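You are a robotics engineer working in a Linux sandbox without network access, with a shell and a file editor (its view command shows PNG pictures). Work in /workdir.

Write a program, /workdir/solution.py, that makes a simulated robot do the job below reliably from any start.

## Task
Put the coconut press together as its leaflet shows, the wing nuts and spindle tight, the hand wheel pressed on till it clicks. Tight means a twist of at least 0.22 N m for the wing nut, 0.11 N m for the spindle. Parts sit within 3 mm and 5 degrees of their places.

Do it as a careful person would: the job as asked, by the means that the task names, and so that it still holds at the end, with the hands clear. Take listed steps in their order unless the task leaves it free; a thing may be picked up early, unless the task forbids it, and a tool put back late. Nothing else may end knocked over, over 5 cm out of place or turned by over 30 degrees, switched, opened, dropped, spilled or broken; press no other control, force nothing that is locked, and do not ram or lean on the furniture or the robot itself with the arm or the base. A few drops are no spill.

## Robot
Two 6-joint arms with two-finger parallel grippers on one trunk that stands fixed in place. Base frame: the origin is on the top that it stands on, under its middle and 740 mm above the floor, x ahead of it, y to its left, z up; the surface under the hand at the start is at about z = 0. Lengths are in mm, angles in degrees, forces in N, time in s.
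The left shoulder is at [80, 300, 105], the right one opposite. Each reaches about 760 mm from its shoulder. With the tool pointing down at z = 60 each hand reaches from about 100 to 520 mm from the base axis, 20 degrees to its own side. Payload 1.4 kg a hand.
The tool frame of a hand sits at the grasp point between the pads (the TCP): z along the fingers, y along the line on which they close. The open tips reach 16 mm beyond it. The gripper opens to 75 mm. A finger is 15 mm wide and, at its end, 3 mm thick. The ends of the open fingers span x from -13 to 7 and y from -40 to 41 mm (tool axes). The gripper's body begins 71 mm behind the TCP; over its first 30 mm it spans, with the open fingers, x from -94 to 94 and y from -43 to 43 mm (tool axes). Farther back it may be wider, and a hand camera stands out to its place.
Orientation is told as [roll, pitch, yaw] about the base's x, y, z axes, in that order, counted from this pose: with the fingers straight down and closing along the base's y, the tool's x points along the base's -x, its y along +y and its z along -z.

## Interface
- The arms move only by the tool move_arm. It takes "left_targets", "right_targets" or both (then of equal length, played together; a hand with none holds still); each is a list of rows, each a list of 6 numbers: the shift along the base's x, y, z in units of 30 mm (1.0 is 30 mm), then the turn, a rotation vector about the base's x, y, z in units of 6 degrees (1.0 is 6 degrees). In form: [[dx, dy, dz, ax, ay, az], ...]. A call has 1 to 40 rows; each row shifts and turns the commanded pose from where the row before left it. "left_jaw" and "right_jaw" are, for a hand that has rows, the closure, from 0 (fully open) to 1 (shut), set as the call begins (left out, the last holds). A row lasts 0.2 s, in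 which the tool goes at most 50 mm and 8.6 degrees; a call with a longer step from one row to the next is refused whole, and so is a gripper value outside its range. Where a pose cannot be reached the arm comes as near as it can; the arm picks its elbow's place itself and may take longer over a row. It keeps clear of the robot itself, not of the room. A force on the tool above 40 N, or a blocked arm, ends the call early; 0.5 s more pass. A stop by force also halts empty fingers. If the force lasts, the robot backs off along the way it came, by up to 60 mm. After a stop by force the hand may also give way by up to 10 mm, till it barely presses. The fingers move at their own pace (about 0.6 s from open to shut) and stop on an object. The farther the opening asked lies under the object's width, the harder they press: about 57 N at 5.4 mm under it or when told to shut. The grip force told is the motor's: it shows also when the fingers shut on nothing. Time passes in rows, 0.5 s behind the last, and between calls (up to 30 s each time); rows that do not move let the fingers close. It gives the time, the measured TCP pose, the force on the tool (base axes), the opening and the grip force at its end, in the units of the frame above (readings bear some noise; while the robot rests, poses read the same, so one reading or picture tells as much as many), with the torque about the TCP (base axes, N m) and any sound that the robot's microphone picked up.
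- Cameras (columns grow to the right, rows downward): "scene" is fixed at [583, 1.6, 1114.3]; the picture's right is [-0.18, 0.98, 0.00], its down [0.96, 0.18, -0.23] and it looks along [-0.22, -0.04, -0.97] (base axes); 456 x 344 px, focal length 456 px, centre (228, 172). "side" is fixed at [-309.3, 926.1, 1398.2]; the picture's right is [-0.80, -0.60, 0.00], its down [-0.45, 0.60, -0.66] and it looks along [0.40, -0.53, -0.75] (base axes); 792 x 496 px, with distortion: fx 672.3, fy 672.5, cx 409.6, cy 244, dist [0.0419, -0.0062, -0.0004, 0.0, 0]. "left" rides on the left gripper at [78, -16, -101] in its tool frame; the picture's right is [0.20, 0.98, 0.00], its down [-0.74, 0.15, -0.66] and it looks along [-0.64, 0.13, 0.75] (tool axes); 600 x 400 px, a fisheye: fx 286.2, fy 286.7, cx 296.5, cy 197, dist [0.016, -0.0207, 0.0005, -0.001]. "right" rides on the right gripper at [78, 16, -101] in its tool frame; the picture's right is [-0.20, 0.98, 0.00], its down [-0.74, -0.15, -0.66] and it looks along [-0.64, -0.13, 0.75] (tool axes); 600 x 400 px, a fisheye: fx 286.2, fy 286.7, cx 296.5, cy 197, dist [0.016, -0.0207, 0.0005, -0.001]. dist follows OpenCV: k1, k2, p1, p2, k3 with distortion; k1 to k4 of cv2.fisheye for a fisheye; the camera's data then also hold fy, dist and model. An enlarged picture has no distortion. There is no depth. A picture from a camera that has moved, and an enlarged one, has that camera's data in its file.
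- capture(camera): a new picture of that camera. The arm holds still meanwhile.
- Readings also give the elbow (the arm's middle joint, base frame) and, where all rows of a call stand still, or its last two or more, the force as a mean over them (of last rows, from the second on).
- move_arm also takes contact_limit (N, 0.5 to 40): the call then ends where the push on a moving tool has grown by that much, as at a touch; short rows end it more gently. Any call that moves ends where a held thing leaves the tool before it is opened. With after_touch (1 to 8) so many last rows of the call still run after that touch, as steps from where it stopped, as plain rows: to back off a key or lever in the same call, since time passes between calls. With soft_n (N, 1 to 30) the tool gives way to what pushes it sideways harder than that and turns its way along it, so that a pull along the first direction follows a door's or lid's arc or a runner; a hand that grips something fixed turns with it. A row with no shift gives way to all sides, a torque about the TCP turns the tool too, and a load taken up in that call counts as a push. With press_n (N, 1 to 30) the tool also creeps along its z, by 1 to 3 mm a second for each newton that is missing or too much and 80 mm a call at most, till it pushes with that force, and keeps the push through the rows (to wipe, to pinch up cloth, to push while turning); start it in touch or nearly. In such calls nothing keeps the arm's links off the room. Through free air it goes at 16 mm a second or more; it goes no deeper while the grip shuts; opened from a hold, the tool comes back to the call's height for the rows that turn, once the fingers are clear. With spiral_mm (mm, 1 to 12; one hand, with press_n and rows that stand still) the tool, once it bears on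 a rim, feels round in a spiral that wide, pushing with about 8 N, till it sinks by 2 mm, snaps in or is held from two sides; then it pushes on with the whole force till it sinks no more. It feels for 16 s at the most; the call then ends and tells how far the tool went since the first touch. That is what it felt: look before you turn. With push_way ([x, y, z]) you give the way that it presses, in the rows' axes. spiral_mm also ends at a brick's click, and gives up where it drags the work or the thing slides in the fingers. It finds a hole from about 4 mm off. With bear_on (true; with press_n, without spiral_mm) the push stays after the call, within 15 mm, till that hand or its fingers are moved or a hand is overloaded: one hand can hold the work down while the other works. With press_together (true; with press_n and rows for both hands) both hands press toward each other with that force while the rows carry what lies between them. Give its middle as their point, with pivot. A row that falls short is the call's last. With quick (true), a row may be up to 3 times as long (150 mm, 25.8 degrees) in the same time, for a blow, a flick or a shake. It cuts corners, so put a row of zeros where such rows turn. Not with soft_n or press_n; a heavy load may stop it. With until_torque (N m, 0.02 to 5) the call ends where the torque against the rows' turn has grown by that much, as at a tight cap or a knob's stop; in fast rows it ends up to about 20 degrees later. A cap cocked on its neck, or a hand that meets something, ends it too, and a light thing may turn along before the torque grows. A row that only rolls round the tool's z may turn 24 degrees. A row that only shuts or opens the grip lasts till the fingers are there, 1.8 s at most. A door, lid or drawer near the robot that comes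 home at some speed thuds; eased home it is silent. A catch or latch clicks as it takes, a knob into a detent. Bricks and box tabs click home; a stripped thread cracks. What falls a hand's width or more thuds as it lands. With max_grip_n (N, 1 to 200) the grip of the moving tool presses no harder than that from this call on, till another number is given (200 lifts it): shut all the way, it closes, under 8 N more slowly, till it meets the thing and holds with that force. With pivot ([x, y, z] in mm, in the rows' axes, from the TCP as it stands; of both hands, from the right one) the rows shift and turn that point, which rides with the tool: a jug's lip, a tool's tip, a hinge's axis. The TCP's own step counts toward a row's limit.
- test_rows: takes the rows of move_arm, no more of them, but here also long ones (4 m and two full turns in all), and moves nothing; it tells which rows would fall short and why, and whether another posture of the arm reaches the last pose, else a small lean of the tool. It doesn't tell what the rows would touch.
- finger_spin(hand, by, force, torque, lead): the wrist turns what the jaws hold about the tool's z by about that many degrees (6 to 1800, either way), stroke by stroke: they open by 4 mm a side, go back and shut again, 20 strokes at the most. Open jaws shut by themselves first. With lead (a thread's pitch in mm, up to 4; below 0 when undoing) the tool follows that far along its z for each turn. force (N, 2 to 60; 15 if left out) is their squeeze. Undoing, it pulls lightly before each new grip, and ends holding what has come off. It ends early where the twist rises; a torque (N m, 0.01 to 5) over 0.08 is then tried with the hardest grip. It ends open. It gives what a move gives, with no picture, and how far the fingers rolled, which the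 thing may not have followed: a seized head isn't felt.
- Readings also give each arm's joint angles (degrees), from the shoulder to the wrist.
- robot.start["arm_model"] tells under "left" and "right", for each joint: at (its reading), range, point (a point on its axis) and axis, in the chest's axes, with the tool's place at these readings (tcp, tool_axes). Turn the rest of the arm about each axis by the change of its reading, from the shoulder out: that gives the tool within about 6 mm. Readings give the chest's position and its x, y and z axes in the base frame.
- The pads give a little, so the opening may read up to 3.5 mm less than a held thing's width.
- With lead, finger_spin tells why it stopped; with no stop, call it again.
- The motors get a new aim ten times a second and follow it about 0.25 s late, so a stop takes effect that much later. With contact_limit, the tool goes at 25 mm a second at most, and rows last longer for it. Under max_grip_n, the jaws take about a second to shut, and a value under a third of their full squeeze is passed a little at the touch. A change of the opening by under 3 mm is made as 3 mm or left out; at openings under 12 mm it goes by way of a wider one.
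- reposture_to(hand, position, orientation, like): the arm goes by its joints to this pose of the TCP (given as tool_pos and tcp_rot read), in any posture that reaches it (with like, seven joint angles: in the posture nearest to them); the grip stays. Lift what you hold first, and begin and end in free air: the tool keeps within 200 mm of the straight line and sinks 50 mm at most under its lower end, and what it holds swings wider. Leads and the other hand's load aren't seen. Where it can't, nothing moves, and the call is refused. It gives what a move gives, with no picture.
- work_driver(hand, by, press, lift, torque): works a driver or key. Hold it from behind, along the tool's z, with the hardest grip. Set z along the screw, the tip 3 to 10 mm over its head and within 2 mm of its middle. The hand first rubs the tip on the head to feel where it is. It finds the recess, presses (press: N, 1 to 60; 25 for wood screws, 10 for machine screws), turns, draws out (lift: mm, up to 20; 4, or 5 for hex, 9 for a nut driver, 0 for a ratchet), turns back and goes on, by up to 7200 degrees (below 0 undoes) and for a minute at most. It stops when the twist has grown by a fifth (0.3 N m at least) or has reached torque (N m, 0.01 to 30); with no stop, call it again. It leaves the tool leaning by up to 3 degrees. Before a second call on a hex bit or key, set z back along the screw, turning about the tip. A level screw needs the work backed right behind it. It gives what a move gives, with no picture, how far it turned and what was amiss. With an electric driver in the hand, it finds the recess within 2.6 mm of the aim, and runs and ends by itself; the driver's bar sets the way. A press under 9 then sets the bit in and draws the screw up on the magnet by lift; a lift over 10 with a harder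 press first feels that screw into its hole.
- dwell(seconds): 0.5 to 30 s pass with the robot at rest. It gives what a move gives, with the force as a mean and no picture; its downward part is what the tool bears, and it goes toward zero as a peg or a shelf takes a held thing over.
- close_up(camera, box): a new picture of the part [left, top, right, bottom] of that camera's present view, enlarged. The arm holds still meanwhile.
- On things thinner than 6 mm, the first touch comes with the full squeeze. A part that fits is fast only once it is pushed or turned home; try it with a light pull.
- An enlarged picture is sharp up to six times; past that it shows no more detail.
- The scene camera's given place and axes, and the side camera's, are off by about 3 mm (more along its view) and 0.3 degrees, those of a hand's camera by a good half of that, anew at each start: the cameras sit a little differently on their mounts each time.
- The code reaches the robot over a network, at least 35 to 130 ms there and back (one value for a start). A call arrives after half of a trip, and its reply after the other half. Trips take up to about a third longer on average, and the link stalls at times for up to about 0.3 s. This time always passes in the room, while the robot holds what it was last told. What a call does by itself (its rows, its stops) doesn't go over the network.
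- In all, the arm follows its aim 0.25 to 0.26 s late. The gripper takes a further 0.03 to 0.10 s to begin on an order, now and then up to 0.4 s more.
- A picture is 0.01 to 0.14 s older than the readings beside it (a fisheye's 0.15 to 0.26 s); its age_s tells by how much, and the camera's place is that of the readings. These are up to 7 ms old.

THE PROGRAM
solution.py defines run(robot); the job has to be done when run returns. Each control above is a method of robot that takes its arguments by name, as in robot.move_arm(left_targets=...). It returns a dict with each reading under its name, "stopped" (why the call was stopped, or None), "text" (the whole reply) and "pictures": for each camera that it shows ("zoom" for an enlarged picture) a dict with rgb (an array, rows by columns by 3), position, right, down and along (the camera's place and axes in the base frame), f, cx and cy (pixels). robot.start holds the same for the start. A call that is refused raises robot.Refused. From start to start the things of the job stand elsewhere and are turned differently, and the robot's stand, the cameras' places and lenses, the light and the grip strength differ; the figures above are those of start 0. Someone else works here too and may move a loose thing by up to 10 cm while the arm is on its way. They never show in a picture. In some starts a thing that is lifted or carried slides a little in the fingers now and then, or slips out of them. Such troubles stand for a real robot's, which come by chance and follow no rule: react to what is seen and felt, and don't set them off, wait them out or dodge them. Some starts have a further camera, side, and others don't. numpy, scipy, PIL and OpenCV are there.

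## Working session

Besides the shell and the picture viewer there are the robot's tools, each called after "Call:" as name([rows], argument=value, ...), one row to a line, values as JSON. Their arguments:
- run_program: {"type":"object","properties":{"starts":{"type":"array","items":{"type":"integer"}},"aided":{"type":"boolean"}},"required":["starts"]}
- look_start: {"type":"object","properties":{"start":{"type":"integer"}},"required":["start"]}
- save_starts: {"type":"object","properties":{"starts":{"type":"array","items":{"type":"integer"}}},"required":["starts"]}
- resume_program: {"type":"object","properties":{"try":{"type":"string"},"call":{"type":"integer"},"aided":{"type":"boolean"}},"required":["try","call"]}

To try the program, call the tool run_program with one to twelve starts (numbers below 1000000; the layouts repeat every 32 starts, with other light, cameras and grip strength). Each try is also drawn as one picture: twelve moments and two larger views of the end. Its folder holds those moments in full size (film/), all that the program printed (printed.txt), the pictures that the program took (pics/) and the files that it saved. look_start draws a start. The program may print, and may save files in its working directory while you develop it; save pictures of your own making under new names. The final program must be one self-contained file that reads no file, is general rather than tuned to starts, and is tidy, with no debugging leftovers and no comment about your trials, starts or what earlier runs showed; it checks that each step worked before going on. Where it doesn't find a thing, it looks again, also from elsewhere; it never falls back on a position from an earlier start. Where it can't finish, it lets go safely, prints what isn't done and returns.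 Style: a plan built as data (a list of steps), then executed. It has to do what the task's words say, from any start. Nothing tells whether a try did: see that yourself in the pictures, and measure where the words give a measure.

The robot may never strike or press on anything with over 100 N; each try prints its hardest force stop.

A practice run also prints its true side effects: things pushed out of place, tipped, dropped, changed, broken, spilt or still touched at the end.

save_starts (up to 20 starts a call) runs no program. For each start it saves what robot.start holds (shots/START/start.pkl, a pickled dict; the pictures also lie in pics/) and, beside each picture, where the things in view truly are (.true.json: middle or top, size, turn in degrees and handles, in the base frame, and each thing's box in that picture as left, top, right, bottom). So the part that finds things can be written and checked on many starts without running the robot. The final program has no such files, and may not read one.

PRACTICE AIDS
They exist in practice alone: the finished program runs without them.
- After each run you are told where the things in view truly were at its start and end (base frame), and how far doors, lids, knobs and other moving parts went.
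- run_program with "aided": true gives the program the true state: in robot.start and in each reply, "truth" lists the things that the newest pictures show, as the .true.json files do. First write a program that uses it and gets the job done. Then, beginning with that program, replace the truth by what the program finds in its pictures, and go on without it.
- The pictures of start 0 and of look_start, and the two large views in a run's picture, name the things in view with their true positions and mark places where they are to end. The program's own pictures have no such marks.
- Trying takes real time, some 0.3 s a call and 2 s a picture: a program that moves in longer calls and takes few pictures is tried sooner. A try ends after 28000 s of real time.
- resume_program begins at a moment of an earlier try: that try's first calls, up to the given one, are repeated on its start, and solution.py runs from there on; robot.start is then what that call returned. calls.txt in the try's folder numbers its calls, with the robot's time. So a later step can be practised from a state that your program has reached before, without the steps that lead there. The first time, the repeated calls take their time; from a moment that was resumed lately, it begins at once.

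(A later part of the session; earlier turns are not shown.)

```bash
cd /workdir; cat src/60_world.py
```

```text
# ---------------------------------------------------------------- the things on the table, and looking at them

CELL = 4.0
AREA = np.stack(np.meshgrid(np.arange(-80, 800, CELL), np.arange(-800, 760, CELL), indexing="ij"), -1)
ARM_FOOT = Shape([(0, 0, [(0, 0, 0), (55, 0, 0), (55, 55, 0), (51, 85, 0), (51, 135, 0), (0, 150, 0)])],
                 [np.vstack([box((-34, 34), (-101, 101), (0, 46)), box((-24, 24), (-91, 91), (55,))])])
MAST = Shape([(0, 0, [(0, 0, 0), (50, 0, 0), (50, 90, 0), (32, 100, 0), (32, 250, 0), (0, 250, 0)])],
             [np.vstack([box((-32, 32), (-30, 30), (60,)), box((-202, -138), (-30, 30), (560,))]),
              box((-205, -70), (-70, 70), (555, 730))])


def distance_from(place):
    """How far each cell of the table lies from a place."""
    return np.linalg.norm(AREA - place[:2], axis=2)


class Survey:
    """A whole picture, read for where on the table each colour lies."""

    def __init__(self, view, eye, shapes, balls):
        self.view, self.eye, self.back = view, eye, inv(eye)
        self.open = np.ones(view.size[::-1], np.uint8)
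        self._pixels, self._maps = {}, {}
        centres = apply(self.back, balls[:, :3])
        for centre, radius in zip(centres, balls[:, 3]):
            if np.linalg.norm(centre) > 1.6 * radius:
                across = unit(np.cross(centre, X))
                self.cover(centre + circle(radius + 1, 0, 10)[:, :2] @ [across, unit(np.cross(centre, across))])
        for shape, pose in shapes:
            self.cover_shape(shape, pose)
        self.colours = view.colours()
        uv, inside = self.pixels(0)
        top = view.sample(self.colours, uv[inside & (view.sample(self.open, uv) > 0)][::5])
        self.top, self.bare = np.zeros((2, *AREA.shape[:2]), np.uint8)
        if len(top) > 100:
            self.colours[..., :3] -= np.median(top[(top[:, 0] < np.percentile(top[:, 0], 12) + 0.1), :3], axis=0)
            labels, _ = ndimage.label(ndimage.binary_opening(self.map("table", 0) > 0.6, iterations=3))
            self.bare[:] = (labels > 0) & (np.bincount(labels.ravel())[labels] > 400)
            cells = np.argwhere(self.bare)
            if len(cells):
                cv2.fillConvexPoly(self.top, cv2.convexHull(cells[:, ::-1].astype(np.int32)), 1)

    def cover(self, points):
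        points = points[unit(points)[:, 2] > 0.2]
        if len(points) > 2:
            outline = self.view.project(points).clip(-4000, 4000).round().astype(np.int32)
            cv2.fillConvexPoly(self.open, cv2.convexHull(outline), 0)
            self._maps.clear()

    def cover_shape(self, shape, pose):
        for piece in shape.pieces:
            self.cover(apply(self.back @ pose, piece))

    def pixels(self, z):
        if z not in self._pixels:
            points = apply(self.back, np.dstack([AREA, np.full(AREA.shape[:2], z)])).astype(np.float32)
            self._pixels[z] = self.view.project(points).astype(np.float32), self.view.shows(points, 1)
        return self._pixels[z]

    def map(self, colour, z):
        """For each cell at height z, how much it shows the colour (None: whether it is in sight)."""
        if (colour, z) not in self._maps:
            share = self.open.astype(np.float32)
            if colour:
                middle, spread = COLOURS[colour]
                like = np.exp(-(((self.colours - middle) / spread) ** 4).sum(2))
                share *= np.maximum(like, 0.8 * (colour in GLOSSY) * (self.view.rgb.min(2) > 225))
            uv, inside = self.pixels(z)
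            self._maps[colour, z] = cv2.remap(share, uv, None, cv2.INTER_LINEAR) * inside
        return self._maps[colour, z]

    def mean(self, colour, points):
        """For each cell as the origin, the mean of the colour's map at the points."""
        total, (rows, columns) = np.zeros(AREA.shape[:2], np.float32), AREA.shape[:2]
        for i, j, k in np.round(points / [CELL, CELL, 8]).astype(int):
            total[max(-i, 0):rows - max(i, 0), max(-j, 0):columns - max(j, 0)] += \
                self.map(colour, 8.0 * k)[max(i, 0):rows - max(-i, 0), max(j, 0):columns - max(-j, 0)]
        return total / len(points)

    def likely(self, kind, count, within):
        """The places where the colours suit a part best: (score, x, y, yaw)."""
        period, marks, best, yaws = kind.period, kind.marks(), 0, 0
        for yaw in np.arange(0, period, np.clip(900 / kind.shape.radius, 5, 22.5)) if period > 60 else [0]:
            T, score = flat(0, 0, yaw), self.top * within
            for colour, points in marks:
                points = apply(T, points)
                if colour == "table":
                    score = score * ((self.mean(colour, points) + 0.12) / (self.mean(None, points) + 0.2)) ** 2
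                else:
                    score = score * self.mean(colour, points) / (0.6 * self.mean(None, points) + 0.4)
            best, yaws = np.maximum(best, score), np.where(score > best, yaw, yaws)
        best, found = cv2.GaussianBlur(best, (0, 0), 0.8), []
        for _ in range(count):
            at = np.unravel_index(best.argmax(), best.shape)
            found.append((best[at], *AREA[at], yaws[at]))
            best[distance_from(AREA[at]) < max(0.6 * kind.shape.radius, 25)] = 0
        return found


class World:
    FLOOR = np.diag(np.square([0.12, 0.12, 0.2, 0.06, 0.06, 0.06]))

    def __init__(self, robot):
        self.robot, self.belief = robot, Belief()
        self.arms = [Arm(robot, name, self.belief) for name in ("left", "right")]
        self.arms[0].other, self.arms[1].other = self.arms[::-1]
        self.fixed = [Thing(self.belief, name).put(View(picture).pose, [3.5, 3.5, 5, 0.35, 0.35, 0.35])
                      for name, picture in robot.start["pictures"].items() if name in ("scene", "side")]
        self.lenses = {name: View(picture) for name, picture in robot.start["pictures"].items()}
        self.things = {name: Thing(self.belief, name, KINDS[name.split()[-1]]) for name in
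                       ("stand", "leaflet", "pan", "crossbar", "piston", "sieve", "bag", "cylinder", "block",
                        "beaker", "wheel", "first nut", "second nut", "spindle")}
        self.fixtures = [(ARM_FOOT, flat(*arm.base[:2])) for arm in self.arms] + [(MAST, flat(0, 0))]
        self.top, self.bare, self.warm = np.zeros((3, *AREA.shape[:2]), np.uint8)
        self.hope = np.ones(AREA.shape[:2])         # where a missing thing may be
        self.odd = np.zeros(AREA.shape[:2], bool)   # where something unknown was seen
        self.vain = collections.defaultdict(list)   # where each camera has looked for each thing in vain
        self.clutter, self.ghosts = [], {}
        self.met = {name: set() for name in self.lenses}

    def __getitem__(self, name):
        return self.things[name]

    def shapes(self, but=()):
        return self.fixtures + [(thing.shape, thing.pose()) for thing in self.things.values()
                                if thing.known and thing not in but]

    def obstacles(self, but=()):
        """The shapes, and also the clutter and the last places of lost things."""
        return self.shapes(but) + self.clutter + [ghost for thing, ghost in self.ghosts.items() if not thing.known]

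    def screen(self, camera, but):
        back = inv(camera.pose())
        balls = placed(back, np.vstack([arm.bulk() for arm in self.arms]))
        balls = balls[np.linalg.norm(balls[:, :3], axis=1) > 1.5 * balls[:, 3]]
        balls[:, 3] = 1.2 * balls[:, 3] + 1
        return Screen([(shape, back @ pose) for shape, pose in self.shapes(but)], balls)

    def picture(self, camera, points=None):
        """A new picture: the whole view, or a close-up of the points. None if they are out of view."""
        if points is None:
            return View(self.robot.capture(camera=camera.name)["pictures"][camera.name])
        lens, points = self.lenses[camera.name], apply(inv(camera.pose()), points)
        points = points[lens.shows(points, 0)]
        if len(points) < 2:
            return None
        uv = lens.project(points)
        shape = np.ones(2) if lens.fisheye else lens.size / lens.size.min()
        least = max(120 * lens.f[0] / np.linalg.norm(points.mean(0)), lens.size.min() / 6)
        half = np.minimum(max(least, *(1.15 * np.ptp(uv, axis=0) / shape)) * shape, lens.size) / 2
        if lens.fisheye and half[0] > 150:
            return self.picture(camera)
        middle = ((uv.min(0) + uv.max(0)) / 2).clip(half, lens.size - half)
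        corners = np.r_[middle - half, middle + half].round().astype(int).tolist()
        return View(self.robot.close_up(camera=camera.name, box=corners)["pictures"]["zoom"])

    def fit(self, view, camera, thing, company=(), stirred=False):
        pose, spread = thing.seen_from(camera, stirred)
        members = [(other.shape, inv(thing.pose()) @ other.pose()) for other in (thing, *company)]
        fit = Fit(view, members, pose, self.screen(camera, (thing, *company)))
        fit.search(spread)
        fit.refine(spread)
        return fit

    def learn(self, camera, thing, fit, loose=1.0):
        self.belief.learn(lambda: inv(camera.pose()) @ thing.pose(), thing.keys + camera.keys,
                          fit.pose, fit.H, fit.pull, self.FLOOR * loose ** 2)

    def survey(self, camera, but=()):
        return Survey(self.picture(camera), camera.pose(), self.shapes(but), np.vstack([arm.bulk() for arm in self.arms]))

    def stand_up(self, thing, x, y, yaw, sigma):
        """Take a thing to lie on the table there."""
        turns_ = np.array([1, 1, 0, 0, 0, min(1.5, 50 / thing.shape.radius) * (thing.kind.period > 0)])
        thing.put(flat(x, y, yaw) @ thing.kind.rest, sigma * turns_ + [0, 0, 0.2, 0.05, 0.05, 0], play=4 * turns_)

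    def examine(self, camera, kind, x, y, yaw, again=True):
        """Look closely at a place where a part may lie; gives the best fit and its place, or None."""
        back, rest, period, large = inv(camera.pose()), kind.rest, kind.period, kind.shape.radius > 100
        corners = np.vstack([apply(flat(x, y, yaw + turn) @ rest, 1.1 * kind.shape.corners)
                             for turn in ((0, 180) if large else (0, 90, 180, 270))])
        view = self.picture(camera, corners if kind.doubt < 100 else None)
        if view is None:
            return None
        angles = np.add.outer(np.arange(0, period, 90), np.arange(-12, 13, 3)) if large else np.arange(0, period or 1, 7.5)
        poses = [back @ flat(x, y, yaw + angle) @ rest for angle in angles.ravel()]
        steps = np.linspace(-kind.doubt, kind.doubt, max(15 if period else 25, int(kind.doubt / 2.5)))
        rough, found = Fit(view, [(kind.shape, frame())], poses[0], self.screen(camera, ())), []
        probe = Thing(self.belief, "probe", kind)
        for pose in rough.rank(poses, box(steps, steps, (0,)) @ back[:3, :3].T):
            T = camera.pose() @ pose @ inv(rest)
            if len(found) < 3 and all(abs(wrap(yaw_of(T) - place[2], period)) > 20 for _, place in found):
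                place = (T[0, 3], T[1, 3], yaw_of(T))
                self.stand_up(probe, *place, 2.5)
                found.append((self.fit(view, camera, probe), place))
        fit, place = max(found, key=lambda entry: entry[0].match * entry[0].count / (entry[0].count + 40), default=(0, 0))
        trace("examine", camera.name, [k for k in KINDS if KINDS[k] is kind][0], fit and fit.match, fit and fit.share, fit and fit.count, place, fit=fit or None)
        if again and fit and 0.45 < fit.match < 0.8 and np.hypot(place[0] - x, place[1] - y) > 0.6 * kind.doubt:
            return self.examine(camera, kind, *place, False)
        return (fit, place) if fit and fit.match > 0.55 and fit.share > (0.4 if large else 0.6) else None

    def adopt(self, camera, thing, fit, place):
        self.stand_up(thing, *place, 25)
        self.learn(camera, thing, fit)
        self.met[camera.name].add(thing)
        thing.sure = False

    def find(self, camera, things):
        """Search the camera's whole view for things whose place is not known."""
        survey, fixed = self.survey(camera), camera in self.fixed
        near = distance_from(camera.pose()[:2, 3]) < (2000 if fixed else 330)
        for thing in (thing for thing in things if not thing.fallen):
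            trust = near * 0.7 ** sum(distance_from(at) < 25 for at in self.vain[camera, thing])
            places = survey.likely(thing.kind, 3, trust)
            places = [place for place in places if place[0] > max(0.17, 0.6 * places[0][0])]
            found = [(score, self.examine(camera, thing.kind, *at)) for score, *at in places]
            merit, best = max(((score * best[0].match ** 2, best) for score, best in found if best),
                              key=lambda entry: entry[0], default=(0, None))
            trace("find", camera.name, thing.name, merit, [place[0] for place in places])
            if merit > (0.17 if fixed else 0.12):
                self.adopt(camera, thing, *best)
                survey.cover_shape(thing.shape, thing.pose())
            elif fixed:
                self.vain[camera, thing] += [place[1:3] for place in places]
        seen, plain = near * survey.map(None, 0), near * survey.map("table", 0)
        self.hope = np.minimum(self.hope, 1 - 0.93 * plain) if fixed else self.hope * (1 - 0.7 * seen - 0.25 * plain)
        self.odd |= ndimage.binary_opening(seen - plain > 0.6) & ndimage.binary_fill_holes(survey.bare)
        self.bare |= survey.bare * near
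        if fixed:
            self.top |= survey.top
            if self["stand"].known:
                self.warm |= sum(survey.map(colour, 16.0) for colour in ("wood", "brass", "red")) > 0.4

    def note_clutter(self):
        """Take large wooden or painted things that are not of the job as mounds in the way."""
        for thing in self.things.values():
            if thing.known and thing.parent is None and thing.name != "leaflet":
                outside = thing.shape.distance(apply(inv(thing.pose()), np.insert(AREA, 2, 8, 2).reshape(-1, 3)))
                self.warm &= outside.reshape(self.warm.shape) > 16
        warm = ndimage.binary_closing(self.warm, iterations=3) & (self.bare == 0) & (self.top > 0)
        labels, count = ndimage.label(ndimage.binary_opening(warm, iterations=3))
        self.clutter = []
        for k in range(1, count + 1):
            depth = ndimage.distance_transform_edt(ndimage.binary_fill_holes(labels == k)) * CELL
            if (depth > 0).sum() > 700 and depth.max() > 30:
                tiers = [(AREA[depth > inset], z) for inset, z in ((0, 0), (0, 30), (20, 90))]
                hull = [(x, y, z) for cells, z in tiers for x, y in cells[ConvexHull(cells).vertices]]
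                self.clutter.append((Shape([], [hull]), frame()))
                trace("clutter", np.min(hull, 0), np.max(hull, 0))

    def lose(self, thing):
        """Forget a thing's place; it is likeliest to be near there."""
        at = thing.last = thing.middle()
        for camera in self.fixed:
            self.vain[camera, thing] = [at] * 2
        self.hope = np.maximum(self.hope, 0.05 + np.exp(-(distance_from(at) / 130) ** 2))
        self.ghosts.pop(thing, None)
        if thing.sure and thing.parent is None:
            self.ghosts[thing] = (thing.shape, thing.pose())
        trace("lose", thing.name, at)
        thing.local = thing.parent = None

    def confirm(self, camera, thing):
        """Check that a thing lies on the table as thought: true, false, or None if it cannot be told.

        If it does not, it gets the place near by where it is seen, or is lost.
        """
        match = self.look_at(camera, thing)
        if match is None:
            return None
        if match < 0.8:
            T, local, thing.local = thing.pose(), thing.local, None
            at = apply(T, thing.shape.centre * Z)[:2]
            best, thing.local = not thing.fallen and self.examine(camera, thing.kind, *at, yaw_of(T)), local
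            if best and best[0].match > match + 0.1:
                self.adopt(camera, thing, *best)
                return False
            if not match:
                self.lose(thing)
                for other in (camera, *self.fixed):
                    if not thing.known:
                        self.find(other, [thing])
                if not thing.known and thing.name in ("stand", "leaflet"):
                    thing.local = local
                return False
        thing.sure = True
        return True

    def recognise(self, view, camera, thing, loose=1.0):
        """Measure a thing in a picture; gives how well it matches, zero if it is not there, None if it is hidden."""
        fit, (pose, spread) = self.fit(view, camera, thing), thing.seen_from(camera)
        if fit.count < 25:
            return None
        stirred = thing.play.any() and (fit.match < 0.85 or fit.surprise(pose, spread + self.FLOOR) > 25)
        if stirred:
            other = self.fit(view, camera, thing, stirred=True)
            fit = other if other.count >= 25 and other.match > fit.match - 0.02 else fit
        surprise = fit.surprise(pose, spread + self.FLOOR * loose ** 2)
        trace("look", camera.name, thing.name, fit.match, fit.count, between(pose, fit.pose), surprise, fit=fit)
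        if fit.match < 0.5:
            return 0.0 if fit.share > 0.3 else None
        if stirred and surprise > 25:
            if fit.match < 0.62 or fit.count < 60:              # too little to go by for a jump
                return fit.match if fit.count >= 60 else None
            self.belief.loosen(thing.name, thing.play)
        self.learn(camera, thing, fit, loose)
        return fit.match

    def look(self, camera, things, points):
        """Measure things in one close-up of the points; gives for each what recognise gives."""
        view = self.picture(camera, points)
        return [view and self.recognise(view, camera, thing) for thing in things]

    def look_at(self, camera, thing, others=()):
        """Measure a thing close up, after the others in the same picture."""
        return self.look(camera, [*others, thing], apply(thing.pose(), thing.shape.corners))[-1]

    def read_sign(self, camera, thing):
        """See which way a part's sign points, and take that as its turn; false if the sign is not seen."""
        sign = thing.kind.sign
        view = self.picture(camera, apply(thing.pose(), circle(np.abs(sign.corners).max(), 0, 12)))
        if not (view and self.recognise(view, camera, thing)):
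            return False
        pose = thing.seen_from(camera)[0]
        fit = Fit(view, [(sign, frame())], pose, self.screen(camera, ()))
        for fit.pose in fit.rank(pose @ turns(3), box(*[(-1.5, 0, 1.5)] * 2, (0,)) @ pose[:3, :3].T)[:1]:
            fit.refine(np.eye(6))
        turn = yaw_of(inv(pose) @ fit.pose)
        trace("sign", camera.name, fit.match, fit.share, fit.count, turn, fit=fit)
        if fit.match < 0.6 or fit.share < 0.5:
            return False
        if abs(turn) > 5:
            thing.local = thing.local @ flat(0, 0, turn)
            self.belief.loosen(thing.name, [0.3, 0.3, 0, 0, 0, 2])
            self.recognise(view, camera, thing)
        return True

    def in_view(self, camera):
        """The things in a camera's view, apart from those in a hand, from the largest in it to the smallest."""
        lens, back, sizes = self.lenses[camera.name], inv(camera.pose()), []
        for thing in self.things.values():
            if thing.known and thing.name != "leaflet" and not isinstance(thing.parent, Arm):
                points = apply(back @ thing.pose(), thing.shape.corners)
                shown = lens.shows(points, 20).mean()
                sizes.append((shown * thing.shape.radius / np.linalg.norm(points.mean(0)), thing.name))
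        return [self[name] for size, name in sorted(sizes, reverse=True) if size > 0.055]

    def orient(self, arm):
        """Learn where the hand truly is from all that its camera sees, and check on that; true if it worked."""
        view, things, doubted = self.picture(arm.camera), self.in_view(arm.camera), []
        if things and not arm.calibrated:
            fit = self.fit(view, arm.camera, things[0], things[1:7])
            trace("orient", arm.name, fit.match, fit.count, between(things[0].seen_from(arm.camera)[0], fit.pose), fit=fit)
            if fit.match < 0.45 or fit.count < 100:
                return False
            self.learn(arm.camera, things[0], fit, 10)
        for rank, thing in enumerate(things):
            if rank < 4 or thing.parent is None:
                fit = self.fit(view, arm.camera, thing)
                trace("around", arm.name, thing.name, fit.match, fit.share, fit.count, between(thing.seen_from(arm.camera)[0], fit.pose), fit=fit)
                if fit.match > 0.55 and fit.count > 30:
                    self.learn(arm.camera, thing, fit, 2)
                if thing.parent is None and fit.share > 0.7 and (fit.match < 0.5 or not thing.sure):
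                    doubted.append(thing)
        for thing in doubted if arm.calibrated else ():
            self.confirm(arm.camera, thing)
        return bool(things)

    def check_mount(self, arm):
        """Learn how the camera sits on the hand from the edges of the open fingers."""
        fingers = Thing(self.belief, arm.name + " fingers", Kind(make_fingers(), {})).put(frame(), [0.01] * 6, arm)
        pose, spread = fingers.seen_from(arm.camera)
        fit = Fit(self.picture(arm.camera), [(fingers.shape, frame())], pose, Screen([], np.zeros((0, 4))))
        fit.search(spread)
        fit.refine(spread)
        trace("mount", arm.name, fit.match, fit.count, between(pose, fit.pose), fit=fit)
        if fit.match > 0.5:
            self.learn(arm.camera, fingers, fit, 3)
```

```bash
cd /workdir; cat src/80_moves.py src/87_thread.py
```

```text
# ---------------------------------------------------------------- getting about, and finding things

class Scout:
    """Moves the arms through free air, and keeps the picture of the table up to date."""
    PARKINGS = ((45, 0), (0, 40), (70, 15), (20, -12))         # turns of the left and the right arm

    def __init__(self, robot):
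        self.world, self.random = World(robot), np.random.default_rng(1)
        self.arms = self.world.arms

    def drive(self, arm, joints, last=None, **options):
        """Go round all that is in the way to true joint angles; last is the reading to end at."""
        route = Room(self.world, arm).route(joints, 20 if arm.calibrated else 40)
        path = [q - arm.bias for q in route]
        arm.glide(path if last is None else path[:-1] + [last], **options)

    def go(self, arm, goal, **options):
        self.drive(arm, joints_for(goal, arm.base), arm.readings_for(goal), **options)

    def go_over(self, arm, tool, lift, up=Z):
        """Bring the open hand that far over a tool frame, or as far as the arm reaches."""
        self.go(arm, shifted(tool, min(lift, arm.headroom(tool, up)) * up), gap=arm.opening)

    def rise(self, arm, least, up=Z):
        """Go straight up by least, and farther until the hand is clear, as far as the arm reaches."""
        lifts = np.arange(5, arm.headroom(arm.pose(), up) + 1, 5)
        if len(lifts):
            tools = shifted(arm.pose(), np.outer(lifts, up))
            clear = Room(self.world, arm).clearance(joints_for(tools, arm.base))
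            enough = (lifts >= least) & (clear > min(12, clear.max() - 2))
            arm.glide(arm.line(tools[enough.argmax() if enough.any() else -1]), pace=12)

    def park(self, arm, turn=None):
        turn = self.PARKINGS[0][self.arms.index(arm)] if turn is None else turn
        rest = REST + turn * np.eye(6)[0]
        if travel(arm.q + arm.bias, rest) > 60:
            self.drive(arm, rest, pace=46)

    def clear_for(self, arm):
        self.park(arm.other)

    def viewpoint(self, arm, target, distance, steep):
        """True joint angles from which the hand's camera sees the target past its fingers; None if there are none."""
        camera, room, count = inv(arm.pose()) @ arm.camera.pose(), Room(self.world, arm, alone=True), 3000
        turn, pitch, side = self.random.uniform((-180, -80, -35), (180, 30, 35), (count, 3)).T
        R = spin(2, turn) @ spin(1, pitch) @ spin(0, side) @ DOWN
        sight = R @ unit(camera[:3, 2] - 0.25 * camera[:3, 1])
        eyes = target - distance * self.random.uniform(0.8, 1.3, (count, 1)) * sight
        q = joints_for(frame(eyes - R @ camera[:3, 3], R), arm.base)
        merit = -steep * sight[:, 2] - travel(q, arm.q) / 5000
        left = np.flatnonzero((arm.ease(q) > 8) & (sight[:, 2] < -0.4) & (np.abs(q[:, 0]) < 110))
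        left = left[np.argsort(-merit[left])][:200]
        for k in left[room.clearance(q[left]) > (30 if arm.calibrated else 55)] if len(left) else ():
            if not any(shape.hides(apply(back, [target - 60 * sight[k]]), apply(back, eyes[k]))[0]
                       for shape, back, _ in room.shapes):
                return q[k]
        return None

    def face(self, target, distance, steep=1.0, arms=None):
        """Turn the camera of the nearest hand that can on a point; gives that arm, or None."""
        for arm in arms or sorted(self.arms, key=lambda arm: np.linalg.norm(arm.base - target)):
            q = self.viewpoint(arm, target, distance, steep) if arms or arm.calibrated else None
            if q is not None:
                self.clear_for(arm)
                self.drive(arm, q, gap=OPENING)
                return arm
        return None

    def calibrate(self, arm):
        """Learn the arm's errors from views of the things near it."""
        world, views = self.world, 0
        places = sorted((thing.pose()[:3, 3] for thing in world.things.values() if thing.known),
                        key=lambda p: np.linalg.norm(p - arm.base - [300, 0, -100]))
        for target in [(world["stand"].pose()[:3, 3] + places[0]) / 2, *places[:5]]:
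            if views < 2 and self.face(target, 330, arms=[arm]) and world.orient(arm):
                arm.calibrated, views = True, views + 1
                trace("calibrated", arm.name, arm.bias)
        if not arm.calibrated:
            raise Trouble(f"the {arm.name} hand's camera recognises nothing")

    def missing(self):
        return [thing for thing in self.world.things.values() if not thing.known and not thing.fallen]

    def sweep(self):
        """Search the fixed cameras' views for what is missing, with the arms parked this way and that."""
        world = self.world
        for turns_ in self.PARKINGS:
            for arm, turn in zip(self.arms, turns_):
                self.park(arm, turn)
            for camera in world.fixed:
                world.find(camera, self.missing())
                for thing in world.things.values():
                    if thing.known and thing not in world.met[camera.name] and world.look_at(camera, thing):
                        world.met[camera.name].add(thing)
            if not self.missing():
                break
        world.note_clutter()

    def explore(self):
        """Search with a hand's camera where a missing thing is likeliest to be; gives the camera, or None."""
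        world = self.world
        within = np.min([distance_from(arm.base) for arm in self.arms], axis=0) < 720
        free = Room(world, self.arms[0]).apart(np.insert(AREA, 2, 5, 2).reshape(-1, 3)).reshape(within.shape) > 5
        weight = (1 + 6 * world.odd) * (world.top & ~world.warm) * within * free
        while (hope := ndimage.gaussian_filter(world.hope * weight, 10)).max() > 0.02:
            target = AREA[np.unravel_index(hope.argmax(), hope.shape)]
            world.hope[distance_from(target) < 70] *= 0.3
            arm = self.face(np.r_[target, 0], 310)
            trace("explore", target, hope.max(), arm and arm.name, [thing.name for thing in self.missing()])
            if arm:
                world.orient(arm)
                world.find(arm.camera, self.missing())
                return arm.camera
        return None

    def sights(self, point):
        """Hands' cameras that are turned on a point, each time from a new side."""
        for steep in (1.0, 0.0, -0.3):
            arm = self.face(point, 250, steep)
            if arm:
                self.world.orient(arm)
                yield arm.camera

    def recheck(self, thing):
        """Look at a thing from new sides; forget its place if it is not there."""
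        world, loose = self.world, thing.parent is None
        thing.sure = False
        for camera in self.sights(thing.middle()):
            if loose and (not thing.known or thing.sure or world.confirm(camera, thing) is not None):
                return
            if not loose and (world.look_at(camera, thing) or 0) > 0.65:
                return
        world.lose(thing)

    def check_turn(self, thing):
        """Make sure which way a part with a sign points."""
        cameras = itertools.chain(self.world.fixed, self.sights(thing.middle()))
        if thing.kind.sign and not any(self.world.read_sign(camera, thing) for camera in cameras):
            raise Trouble(f"it cannot be seen which way the {thing.name} points")

    def take_stock(self, looks=10):
        """See each loose thing with a hand's camera, and search for those that are missing."""
        for _ in range(looks):
            unsure = [thing for thing in self.world.things.values()
                      if thing.known and thing.parent is None and not thing.sure and thing.name != "leaflet"]
            if unsure:
                self.recheck(unsure[-1])
            elif not (self.missing() and self.explore()):
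                break
        self.world.note_clutter()

    def search(self):
        """Search the whole table anew."""
        self.world.hope = np.maximum(self.world.hope, 0.3)
        self.sweep()
        self.take_stock(20)

    def begin(self):
        """Find the things, and learn the errors of cameras and arms."""
        world = self.world
        for arm in self.arms:
            world.check_mount(arm)
        world.find(world.fixed[0], [world["stand"], world["leaflet"]])
        self.sweep()
        if not world["stand"].known:
            raise Trouble("the stand is not to be found")
        for arm in self.arms:
            self.calibrate(arm)
        self.take_stock(16)
# ---------------------------------------------------------------- threads and the push fit

TURNING = {"nut": Grips(200, (0, 44, 8, jaw_frames(across(90), range(20, 71, 5), 6))),
           "spindle": Grips(200, (0, 27.6, 9, jaw_frames(across(90), range(20, 76, 5), about=57)))}

Swing = collections.namedtuple("Swing", "merit arm grip first middle last")


class Fitter(Worker):
    """Turns parts home in strokes about the vertical, with the hand leaning as far as its reach asks."""

    def swing_for(self, arm, step):
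        """The best range of headings, clockwise from the first, through which the hand can go round the part."""
        thing, grips = self.world[step.part], TURNING[step.part.split()[-1]]
        tools = frame(self.seat(step)[:3, 3]) @ turns(5) @ grips.frames[:, None]
        room = Room(self.world, arm, (thing,), alone=True)
        merits = least = room.merits(tools, grips.openings[0], (0, max(self.height(step), 0)))
        swings = []
        for count in range(1, 23):
            least = np.minimum(least, np.roll(merits, count, 1))
            worth = (least > 0) * (np.minimum(least, 0.6) + 0.1 * least + count / 15 - grips.costs[:, None] / 2)
            g, k = np.unravel_index(worth.argmax(), worth.shape)
            swings.append(Swing(worth[g, k], arm, grips.frames[g], *5 * (k - count * np.array([0, 0.5, 1]))))
        return max(swings[13:], key=lambda swing: swing.merit)

    def heading(self, swing):
        return swing.middle + wrap(yaw_of(swing.arm.pose() @ inv(swing.grip)) - swing.middle)

    def round_part(self, step, swing, heading, lift=0.0):
        """The tool's frame about the part, at a heading."""
        return flat(*self.seat(step)[:2, 3], heading, self.world[step.part].pose()[2, 3] + lift) @ swing.grip

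    def arc(self, step, swing, to, sink=0.0):
        """Readings for the way round the part to a heading, going down by sink."""
        start = self.heading(swing)
        shares = np.linspace(0, 1, int(abs(to - start) / 10) + 2)[1:]
        return [swing.arm.readings_for(self.round_part(step, swing, start + share * (to - start), -share * sink))
                for share in shares]

    def hold_heading(self, step, swing):
        """The first heading at which the jaws meet a wing nut squarely: on its hub, or on the tips of its wings."""
        thing, headings = self.world[step.part], swing.first - np.arange(0, 90, 2.0)
        off = np.abs(wrap(headings - yaw_of(thing.pose()), 180))
        return headings[np.argmax((off < 16) | (off > 81))] if thing.kind.fold else swing.first

    def take_thread(self, arm, step, tool):
        """Set the held part on its thread, turn it under a light push, and pull; true if it stays."""
        axis, rest = frame(self.seat(step)[:3, 3]), step.turns * step.pitch
        hold = inv(axis) @ tool(0)
        turned_by = lambda turn, height: arm.readings_for(axis @ flat(0, 0, -turn, height) @ hold)
        arm.glide(arm.line(tool(rest - 7)), pace=5, free=False)
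        arm.follow([turned_by(turn, rest - 7) for turn in range(0, 46, 5)], pace=15, free=False, until_torque=0.5)
        self.measure(arm, step)
        low = self.height(step)
        arm.follow([turned_by(45, height) for height in (rest, rest + 9)], pace=5, free=False, still=2)
        self.measure(arm, step)
        trace("thread", low, self.height(step), arm.force, (inv(self.seat(step)) @ arm.held.pose())[:2, 3])
        if self.height(step) > min(low + 4, rest + 4.5):
            return False
        arm.follow([turned_by(45, rest - 1)], pace=5, free=False)
        return True

    def screw(self, arm, step, tool):
        thing = arm.held
        for attempt in range(4):
            if self.take_thread(arm, step, tool):
                break
            self.align(arm, step, tool, step.gates[-1])
        else:
            raise Trouble(f"the {thing.name} does not take its thread")
        self.release(arm, self.world[step.support])
        yaw = yaw_of(inv(self.seat(step)) @ thing.pose())
        thing.put(step.offset @ flat(0, 0, yaw, (step.turns - 0.1) * step.pitch), [0.2, 0.2, 0.5, 0.2, 0.2, 5],
                  self.world[step.support], [0, 0, 2, 0, 0, 20])

    def encircle(self, step, swing):
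        """Bring the open jaws round the part to where a stroke begins."""
        arm, thing = swing.arm, self.world[step.part]
        arm.glide(self.arc(step, swing, self.hold_heading(step, swing)), pace=46, still=0)
        if not self.world.look_at(arm.camera, thing, [self.world[step.support]]):
            raise Trouble(f"the {thing.name} is not on its thread")
        arm.settle(self.round_part(step, swing, self.hold_heading(step, swing)), PAD, [2.5, 2.5, 3, 4, 4, 8], 3)

    def twist(self, arm, step):
        """The torque about the part's axis against a clockwise turn, with the joints' friction in it."""
        return arm.torque[2] + np.cross(arm.pose()[:3, 3] - self.seat(step)[:3, 3], arm.force)[2] / 1000

    def stroke(self, step, swing, gently):
        """Take the part, turn it clockwise and let go; true if the twist rose. Gently: step by step, until tight."""
        arm, thing, enough = swing.arm, self.world[step.part], 0.2 + 1.8 * step.torque
        self.encircle(step, swing)
        start, end = self.heading(swing), swing.last
        if gently:
            arm.jaws(0, rows=1, max_grip_n=200)
            for heading in np.arange(start - 3, max(end, start - 60), -3):
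                arm.follow([arm.readings_for(self.round_part(step, swing, heading))], pace=15, free=False, still=2)
                trace("twist", heading, self.heading(swing), self.twist(arm, step), arm.gap, arm.force, arm.torque)
                if self.twist(arm, step) > enough:
                    break
            risen = self.twist(arm, step) > enough
        else:
            path = self.arc(step, swing, end, (start - end) / 360 * step.pitch)
            risen = not arm.follow(path, pace=40, wait=2, still=0, free=False, gap=0, max_grip_n=200,
                                   until_torque=step.torque + 0.2) or self.twist(arm, step) > enough - 0.1
        turn = self.heading(swing) - start
        trace("stroke", thing.name, self.height(step), yaw_of(thing.pose()), start, turn, arm.gap, arm.force, self.twist(arm, step), risen)
        thing.local = nudge(thing.local, np.r_[0, 0, turn / 360 * step.pitch, 0, 0, turn])
        self.world.belief.loosen(thing.name, [0.02, 0.02, 0.08 * step.pitch, 0.02, 0.02, 15 if risen else 5])
        arm.jaws(arm.opening, rows=1)
        return risen

    def tighten(self, step):
        thing = self.world[step.part]
        swing = max((self.swing_for(arm, step) for arm in self.arms), key=lambda swing: swing.merit)
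        arm = swing.arm
        arm.opening = TURNING[step.part.split()[-1]].openings[0]
        trace("swing", arm.name, swing.merit, lean_of(DOWN @ swing.grip[:3, :3]), swing.first, swing.last)
        if swing.merit <= 0:
            self.unbar()
            raise Trouble(f"no hand can turn the {thing.name}")
        self.clear_for(arm)
        tool = self.round_part(step, swing, swing.middle)
        arm.barred.append(shifted(tool, -self.height(step) * Z))
        self.go_over(arm, tool, self.hover(thing, tool) - 15)
        self.world.orient(arm)
        self.world.look_at(arm.camera, thing, [self.world[step.support]])
        arm.glide(arm.line(self.round_part(step, swing, swing.middle)), pace=10)
        risen = tight = False
        for _ in range(int((self.height(step) / step.pitch + 1.5) * 8)):
            gently, risen = risen, self.stroke(step, swing, risen)
            tight = gently and risen
            if tight:
                break
        arm.glide(self.arc(step, swing, swing.middle), pace=46)
        self.world.look_at(arm.camera, thing, [self.world[step.support]])
        self.rise(arm, 20)
        if not tight or self.height(step) > 2.5:
            raise Trouble(f"the {thing.name} does not get tight")
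        self.unbar()
        self.world["crossbar"].play[:] = thing.play[:] = 0

    def press_on(self, arm, step, tool):
        """Push the held part down harder and harder until it clicks, turning a little in the way that tightens."""
        thing = arm.held
        self.lower(arm, step, tool)
        arm.glide(arm.line(tool(0)), pace=4, free=False, still=2)
        self.measure(arm, step)
        rest = shifted(thing.pose(), -self.height(step) * Z)
        hold = inv(thing.pose()) @ arm.pose()
        for count, force in enumerate(range(8, 66, 4)):
            q = arm.readings_for(rest @ flat(0, 0, -0.6 * min(count, 6)) @ hold)
            pushed = arm.push(q, force, inv(hold)[:3, 3])
            trace("push", force, self.height(step), arm.force, arm.torque, arm.aim - arm.q, arm.q - q, arm.heard)
            if self.clicked() or not pushed or np.linalg.norm(arm.force) > 34:
                break
        arm.push(q, 0, inv(hold)[:3, 3])
        trace("eased", self.height(step), arm.force, arm.torque, arm.q - q)
        self.release(arm, self.world[step.support])
```

```bash
cd /workdir; cat src/50_arm.py
```

```text
# ---------------------------------------------------------------- the arms

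LINKS, BEND, TCP = np.array([264.0, 252.25, 73.98]), 13.755, np.array([44.0, 0.0, 166.33])
LOW, HIGH = np.array([-145, -88, 25, -88, -88, -118.0]), np.array([145, 118, 175, 88, 88, 118.0])
OPENING, DOWN = 75.0, np.diag([-1.0, 1, -1])
REST = np.array([0, -45, 135, -25, 0, 0.0])
PARKED = {"left": REST + [45, 0, 0, 0, 0, 0], "right": REST}


def chain(q, base, links=LINKS):
    """Tool frames, wrist frames and the places of shoulder, elbow and wrist hinge, for joint angles q.

    The joints are: turn of the arm, shoulder, elbow, wrist pitch, wrist side, roll.
    """
    swing = spin(2, q[..., 0])
    pitch = [q[..., 1], q[..., 1] + q[..., 2] - BEND, q[..., 1] + q[..., 2] + q[..., 3]]
    points = [base + 20 * swing[..., 0]]
    for angle, length in zip(pitch, links):
        R = swing @ spin(1, angle)
        points.append(points[-1] + length * R[..., 2])
    tool = R @ spin(0, q[..., 4]) @ spin(2, q[..., 5])
    return frame(points[3] + tool @ TCP, tool), frame(points[3], R), points[:3]


def joints_for(T, base):
    """Joint angles for tool frames; NaN where they are out of reach."""
    W = T[..., :3, 3] - T[..., :3, :3] @ TCP - base
    swing = np.degrees(np.arctan2(W[..., 1], W[..., 0]))
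    M = spin(2, -swing) @ T[..., :3, :3]
    pitch = (np.arctan2(M[..., 0, 2], M[..., 2, 2]) + np.pi / 2) % (2 * np.pi) - np.pi / 2
    r = np.hypot(W[..., 0], W[..., 1]) - 20 - LINKS[2] * np.sin(pitch)
    z = W[..., 2] - LINKS[2] * np.cos(pitch)
    with np.errstate(invalid="ignore"):
        bend = np.arccos((r * r + z * z - LINKS[0] ** 2 - LINKS[1] ** 2) / (2 * LINKS[0] * LINKS[1]))
    lean = np.arctan2(r, z) - np.arctan2(LINKS[1] * np.sin(bend), LINKS[0] + LINKS[1] * np.cos(bend))
    lean, bend, pitch = np.degrees([lean, bend, pitch])
    return np.stack([swing, lean, bend + BEND, pitch - lean - bend - BEND,
                     np.degrees(np.arcsin(-M[..., 1, 2].clip(-1, 1))),
                     np.degrees(np.arctan2(M[..., 1, 0], M[..., 1, 1]))], -1)


class Drag:
    """How far the motors' aims have to lead the joints, for friction and for the load in the hand.

    The state holds corrections to the width and to the middle of each joint's dead band,
    the offset of the robot's own commanded pose from the aim, and the load in kg.
    """
    BAND, BAND_PER_TORQUE = np.array([0.46, 0.5, 0.47, 1.05, 1.01, 0.8]), np.array([0, 0.15, 0.14, 0.26, 0.29, 0])
    DROOP, STIFFNESS = np.array([0, 0.02, 0.04, 0.06, 0, 0]), np.array([100, 100, 90, 8, 8, 8.0])
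    DRIFT = np.repeat([0.005, 0.03, 0.12, 0.02, 0], [6, 6, 3, 3, 1])

    def __init__(self, arm):
        self.arm, self.x = arm, np.zeros(19)
        self.P = np.diag(np.repeat([0.12, 0.12, 0.6, 0.15, 0], [6, 6, 3, 3, 1]) ** 2)

    def model(self, q, way):
        """The usual lead of joints that turn that way at q, and how it depends on the state."""
        torques, J = self.arm.weight_torques(*q), self.arm.levers(q)[1]
        usual = way * (self.BAND + self.BAND_PER_TORQUE * np.abs(torques)) - self.DROOP * torques
        return usual, np.c_[np.diag(way), np.eye(6), inv(np.vstack([np.radians(J[:3]), J[3:]])), self.give(q, 9.81 * Z)]

    def give(self, q, force, point=np.zeros(3)):
        """The further lead at which a point of the tool exerts a force."""
        T, J = self.arm.levers(q)
        return np.degrees(J.T @ np.r_[force, np.cross(T[:3, :3] @ point, force)] / 1000 / self.STIFFNESS)

    def lead(self, q, way):
        usual, H = self.model(q, way * np.ones(6))
        return usual + H @ self.x

    def band(self, q, share=1.0):
        return self.lead(q, -share), self.lead(q, share)

    def reset(self, at, value, sigma):
        self.x[at], self.P[at], self.P[:, at] = value, 0, 0
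        self.P[at, at] = np.square(sigma)

    def carry(self, load):
        self.reset(18, load, load)

    def learn(self, q, way, lead):
        """Take in the lead with which the joints that were turned have come to rest in free air."""
        self.P += np.diag(self.DRIFT ** 2)
        H, miss = self.model(q, way)[1][way != 0], (lead - self.lead(q, way))[way != 0]
        surprise = miss @ np.linalg.solve(H @ self.P @ H.T + 0.23 ** 2 * np.eye(len(miss)), miss)
        trace("drag", surprise, miss, self.arm.force) if surprise > 25 else None
        if surprise > 45 and np.linalg.norm(self.arm.force) < 10:      # the robot has bent the path round itself
            self.P[12:18, 12:18] += np.diag(np.repeat([7, 2.5], 3) ** 2)
        spread = H @ self.P @ H.T
        noise = np.maximum(0.23 ** 2, miss ** 2 / 5 - np.diag(spread))
        gain = self.P @ H.T @ inv(spread + np.diag(noise))
        self.x, self.P = self.x + gain @ miss, self.P - gain @ H @ self.P
        aim = joints_for(nudge(chain(self.arm.aim, self.arm.base)[0], -self.x[12:18]), self.arm.base)
        if not np.isnan(aim).any():
            self.arm.aim, self.x[12:18] = aim, 0


class Arm:
    """One arm: where its tool truly is, and moves that allow for the friction in its soft joints."""
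    ERRORS = np.r_[1, 1.5, 1.5, 2.5, 2.5, 2.5,                 # zero points of the joints
                   0.02, 0.08, 0.08, 0.4, 0.4, 0.2,            # sag per N m
                   0.06, 0.03, 0.03, 0.05, 0.06, 0.06,         # backlash
                   4, 3, 2, 0.3, 0.5, 0.01,                    # place of the base
                   1.2, 1.2, 0.8]                              # link lengths
    BACKLASH = np.array([0.13, 0.02, 0.01, 0.05, 0.14, 0.1])
    WANDER = np.array([0.6, 0.6, 0.6, 0.13, 0.13, 0.13])
    JERK = np.array([0.07, 0.2, 0.25, 0.15, 0.13, 0.13])       # scatter of a small step

    def __init__(self, robot, name, belief):
        self.robot, self.name, self.belief = robot, name, belief
        axes = robot.start["arm_model"][name]["point"]
        self.base = np.array(robot.start["chest position"]) + [axes[0][0], axes[0][1], axes[1][2]]
        self.keys = [name + " joints", name + " wander"]
        belief.restart(self.keys[0], self.ERRORS)
        belief.restart(self.keys[1], self.WANDER)
        self.slack, self.q, self.other, self.calibrated = np.zeros(6), None, None, False
        self.held, self.width, self.opening, self.heard = None, 0.0, OPENING, ""
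        self.barred = []                                               # tool poses that did not work
        self.read(robot.start)
        self.aim, self.drag = self.q.copy(), Drag(self)
        self.camera = Thing(belief, name).put(inv(self.told) @ View(robot.start["pictures"][name]).pose,
                                              [1.8, 1.8, 1.8, 0.22, 0.22, 0.22], self)
        eye, along = self.camera.local[:3, 3], self.camera.local[:3, 2]
        self.camera_balls = np.vstack([row_of_balls((-15, 0, -120), eye - 15 * along, 8, 7),
                                       [(*(eye - 10 * along), 20)]])

    def read(self, reply):
        get = lambda key: reply[f"{self.name}_{key}"]
        roll, pitch, yaw = get("tcp_rot")
        self.told = frame(get("tool_pos"), spin(2, yaw) @ spin(1, pitch) @ spin(0, roll) @ DOWN)
        self.gap, self.squeeze = get("finger_gap"), get("grip_force")
        self.force = np.array(reply.get(self.name + "_mean force", get("force")))
        self.torque, self.reply = np.array(get("ft_torque")), reply
        self.heard += str(reply.get("heard", ""))
        self.passed(joints_for(self.told, self.base))

    def passed(self, q):
        if self.q is not None:
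            self.slack = (self.slack + (q - self.q) / 0.2).clip(-1, 1)
            keep = np.exp(-(np.abs(q - self.q) @ [6, 6, 5, 4, 3, 1.5]) / 200)
            self.belief.loosen(self.keys[1], self.WANDER * np.sqrt(1 - keep ** 2), keep)
        self.q = q

    def levers(self, q):
        """Tool frame, and its motion per radian of each joint (6 x 6; mm and radians)."""
        T, wrist, (shoulder, elbow, hinge) = chain(q, self.base)
        axes = np.array([Z, wrist[:3, 1], wrist[:3, 1], wrist[:3, 1], wrist[:3, 0], T[:3, 2]])
        pivots = np.array([self.base, shoulder, elbow, hinge, wrist[:3, 3], wrist[:3, 3]])
        return T, np.vstack([np.cross(axes, T[:3, 3] - pivots).T, axes.T])

    @functools.lru_cache(8)
    def weight_torques(self, *q):
        T, J = self.levers(np.array(q))
        down = np.array([0, 0, -0.00981])
        torques = J.T @ np.r_[down, np.cross(T[:3, :3] @ [-35, 0, -110], down)]
        upper, fore = np.sin(np.radians([q[1], q[1] + q[2] - BEND]))
        return torques + [0, 1.67 * fore + 4.5 * upper, 1.67 * fore, 0, 0, 0]

    def pose(self, q=None):
        """Where the tool truly is when the motors read q."""
        q, e = self.q if q is None else q, self.belief[self.keys[0]]
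        bent = q + e[:6] + e[6:12] * self.weight_torques(*q) - (self.BACKLASH + e[12:18]) * self.slack
        T = chain(bent, np.zeros(3), LINKS + e[24:])[0]
        return nudge(frame(self.base + e[18:21], rot(e[21:24])) @ T, self.belief[self.keys[1]])

    def readings_for(self, T):
        """The motor readings at which the tool truly is at T."""
        q = joints_for(T, self.base)
        for _ in range(4):
            if np.isnan(q).any():
                raise Trouble("out of reach")
            q = joints_for(nudge(chain(q, self.base)[0], between(self.pose(q), T)), self.base)
        if np.isnan(q).any():
            raise Trouble("out of reach")
        return q

    @property
    def bias(self):
        """True joint angles less the readings."""
        return self.belief[self.keys[0]][:6]

    def joints(self):
        """The true joint angles."""
        q = joints_for(self.pose(), self.base)
        return self.q + self.bias if np.isnan(q).any() else q

    def ease(self, q):
        """How far true joint angles stay from their limits, in degrees (NaN counts as far beyond)."""
        wrist = chain(q, self.base)[1][..., :2, 3] - self.base[:2]
        room = np.minimum(q - self.bias - LOW, HIGH - q + self.bias).min(-1)
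        return np.nan_to_num(np.minimum(room, (np.linalg.norm(wrist, axis=-1) - 90) / 4), nan=-99)

    def headroom(self, tool, up=Z):
        """How far the tool can go straight up from a frame."""
        lifts = np.arange(5, 125, 5)
        return 5.0 * np.argmin(np.r_[self.ease(joints_for(shifted(tool, np.outer(lifts, up)), self.base)) > 1, False])

    def hand(self, gap):
        return np.vstack([hand_balls(gap), self.camera_balls])

    def balls(self, q, gap):
        """The bulk of the arm for true joint angles q (one set or many); the last two are at the shoulder."""
        tool, wrist, (shoulder, elbow, hinge) = chain(q, self.base)
        links = [np.concatenate([a + (b - a) * t, np.full(a.shape[:-1] + (1,), 46)], -1)
                 for a, b in ((elbow, hinge), (shoulder, elbow)) for t in (1, 0.8, 0.6, 0.4, 0.2)]
        return np.concatenate([placed(tool, self.hand(gap)), placed(wrist, WRIST_BALLS), np.stack(links, -2)], -2)

    def bulk(self):
        """The bulk of the arm as it stands."""
        return self.balls(self.joints(), self.gap)

    def rows(self, aims):
        rows = []
        for last, aim in zip([self.aim, *aims], aims):
            for count in itertools.count(1):
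                poses = chain(np.linspace(last, aim, count + 1), self.base)[0]
                steps = np.array([between(a, b) for a, b in zip(poses, poses[1:])])
                if (np.linalg.norm(steps.reshape(-1, 2, 3), axis=2) < [48, 8.4]).all():
                    break
            rows += (steps / [30, 30, 30, 6, 6, 6]).tolist()
        return rows

    def reaches(self, path):
        """Will the robot let the arm go through these readings, and on by the lead at their end?"""
        lead = self.drag.lead(path[-1], np.sign(path[-1] - self.q))
        rows = self.rows([*path, path[-1] + lead])[:40]
        return "short" not in self.robot.test_rows(**{self.name + "_targets": rows})["text"]

    def send(self, aims, gap=None, **options):
        """Play the motors' aims, one for each row; false if the robot stopped the move."""
        aims = np.clip(aims, LOW + 0.3, HIGH - 0.3)
        rows = self.rows(aims)
        if gap is not None:
            options[self.name + "_jaw"] = float(np.clip(1 - gap / OPENING, 0, 1))
        for start in range(0, len(rows), 40):
            try:
                self.read(self.robot.move_arm(**{self.name + "_targets": rows[start:start + 40]}, **options))
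            except self.robot.Refused as refusal:
                raise Trouble(f"the robot refused a move: {refusal}")
            if self.reply["stopped"]:
                trace("stopped", self.reply["stopped"])
                for arm in (self, self.other):
                    arm.halted(self.reply)
                return False
            if "out of reach" in self.reply["text"]:
                self.halted(self.reply)
                raise Trouble(f"the {self.name} arm fell short")
        self.aim = aims[-1]
        return True

    def halted(self, reply):
        """After a stop the robot aims both arms at where they stand."""
        self.drag.reset(np.arange(12, 18), 0, np.repeat([3, 0.8] if reply is self.reply else [0.6, 0.15], 3))
        self.read(reply)
        self.aim = self.q.copy()

    def follow(self, path, pace=36, wait=0, still=1, free=True, **options):
        """Move through the readings in path at pace (mm a row), each aim leading its joint by the friction.

        A move through free air also shows how large that lead has to be.
        """
        path = np.vstack([self.q, path])
        run = np.r_[0, np.cumsum(np.abs(np.diff(path, axis=0) * [7, 7, 6, 5, 5, 5]).max(1))]
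        left, marks = 0.0, []
        while left < run[-1] - 0.5 or not marks:
            marks.insert(0, run[-1] - left)
            left += min(pace, 2.5 + 0.9 * left, 6 + 0.8 * (run[-1] - left))
        aims, last, turned_at, way = [], self.q, self.q, np.zeros(6)
        offset = (self.aim - self.q).clip(*self.drag.band(self.q, 1.2))
        for point in np.array([np.interp(marks, run, path[:, j]) for j in range(6)]).T:
            moving = np.abs(point - last) > 0.04
            now = np.where(moving, np.sign(point - last), way)
            turned_at, last, way = np.where(now != way, last, turned_at), np.where(moving, point, last), now
            offset = np.where(moving, self.drag.lead(point, way), offset)
            aims.append(last + offset)
        self.passed(turned_at)
        done = self.send([self.aim] * wait + aims + aims[-1:] * still, **options)
        if done and free:
            self.drag.learn(self.q, way * (np.abs(last - turned_at) > 0.25), self.aim - self.q)
        return done

    def correction(self, goal, point, tolerance):
        """The joint step that best takes the tool to goal, judged at a point of the tool; and how far off it is.

        Each joint that moves adds a jerk of its own, so only those move that do more good than harm.
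        """
        T, J = self.levers(self.q)
        lever, now = T[:3, :3] @ point, self.pose()
        J = np.vstack([np.radians(J[:3] + np.cross(J[3:].T, lever).T), J[3:]]) / tolerance[:, None]
        miss = np.r_[apply(goal, point) - apply(now, point), between(now, goal)[3:]] / tolerance
        choices = []
        for moved in itertools.product((0, 1), repeat=6):
            A = J * moved
            step = np.linalg.solve(A.T @ A + 0.02 * np.eye(6), A.T @ miss)
            jerk = self.JERK * np.where(step * (self.aim - self.q) > 0, 1, 1.4)
            choices.append((((miss - A @ step) ** 2).sum() + ((A * jerk) ** 2).sum() * 0.7, *step))
        return np.array(min(choices)[1:]), np.abs(miss).max()

    def settle(self, goal, point, tolerance, tries=6):
        """Correct the tool's pose in free air; gives the number of steps, and the miss in multiples of tolerance."""
        for count in range(tries + 1):
            step, off = self.correction(goal, point, np.array(tolerance))
            if off < 1 or not step.any() or count == tries:
                trace("settle", count, np.r_[apply(goal, point) - apply(self.pose(), point), between(self.pose(), goal)[3:]])
                return count, off
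            self.glide(self.q + step, pace=10)

    def glide(self, path, **options):
        if not self.follow(path, **options):
            raise Trouble("the arm was stopped: " + self.reply["stopped"])

    def line(self, goal, spacing=15):
        """Readings along the straight way from here to goal."""
        start, way = self.pose(), between(self.pose(), goal)
        count = int(max(np.linalg.norm(way[:3]) / spacing, np.linalg.norm(way[3:]) / 10)) + 1
        return [self.readings_for(nudge(start, way * (k + 1) / count)) for k in range(count)]

    def push(self, q, force, point):
        """Press down with a point of the tool that rests at the readings q; false if the robot stopped the move.

        Where the soft wrist cannot give that much, the push slants away from it.
        """
        T, _, (_, _, hinge) = chain(q, self.base)
        away = unit((apply(T, point) - hinge) * [1, 1, 0])
        for slant in np.arange(0, 0.4, 0.02):
            aim = q + self.drag.lead(q, 0) + self.drag.give(q, force * (slant * away - Z), point)
            if aim[3] < min(HIGH[3], q[3] + 20):
                break
        return self.send([*np.linspace(self.aim, aim, 4)[1:], aim, aim])

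    def jaws(self, gap, rows=2, **options):
        """Set the fingers, with the arm at ease."""
        return self.send([self.q + (self.aim - self.q).clip(*self.drag.band(self.q, 0.7))] * rows, gap, **options)
```

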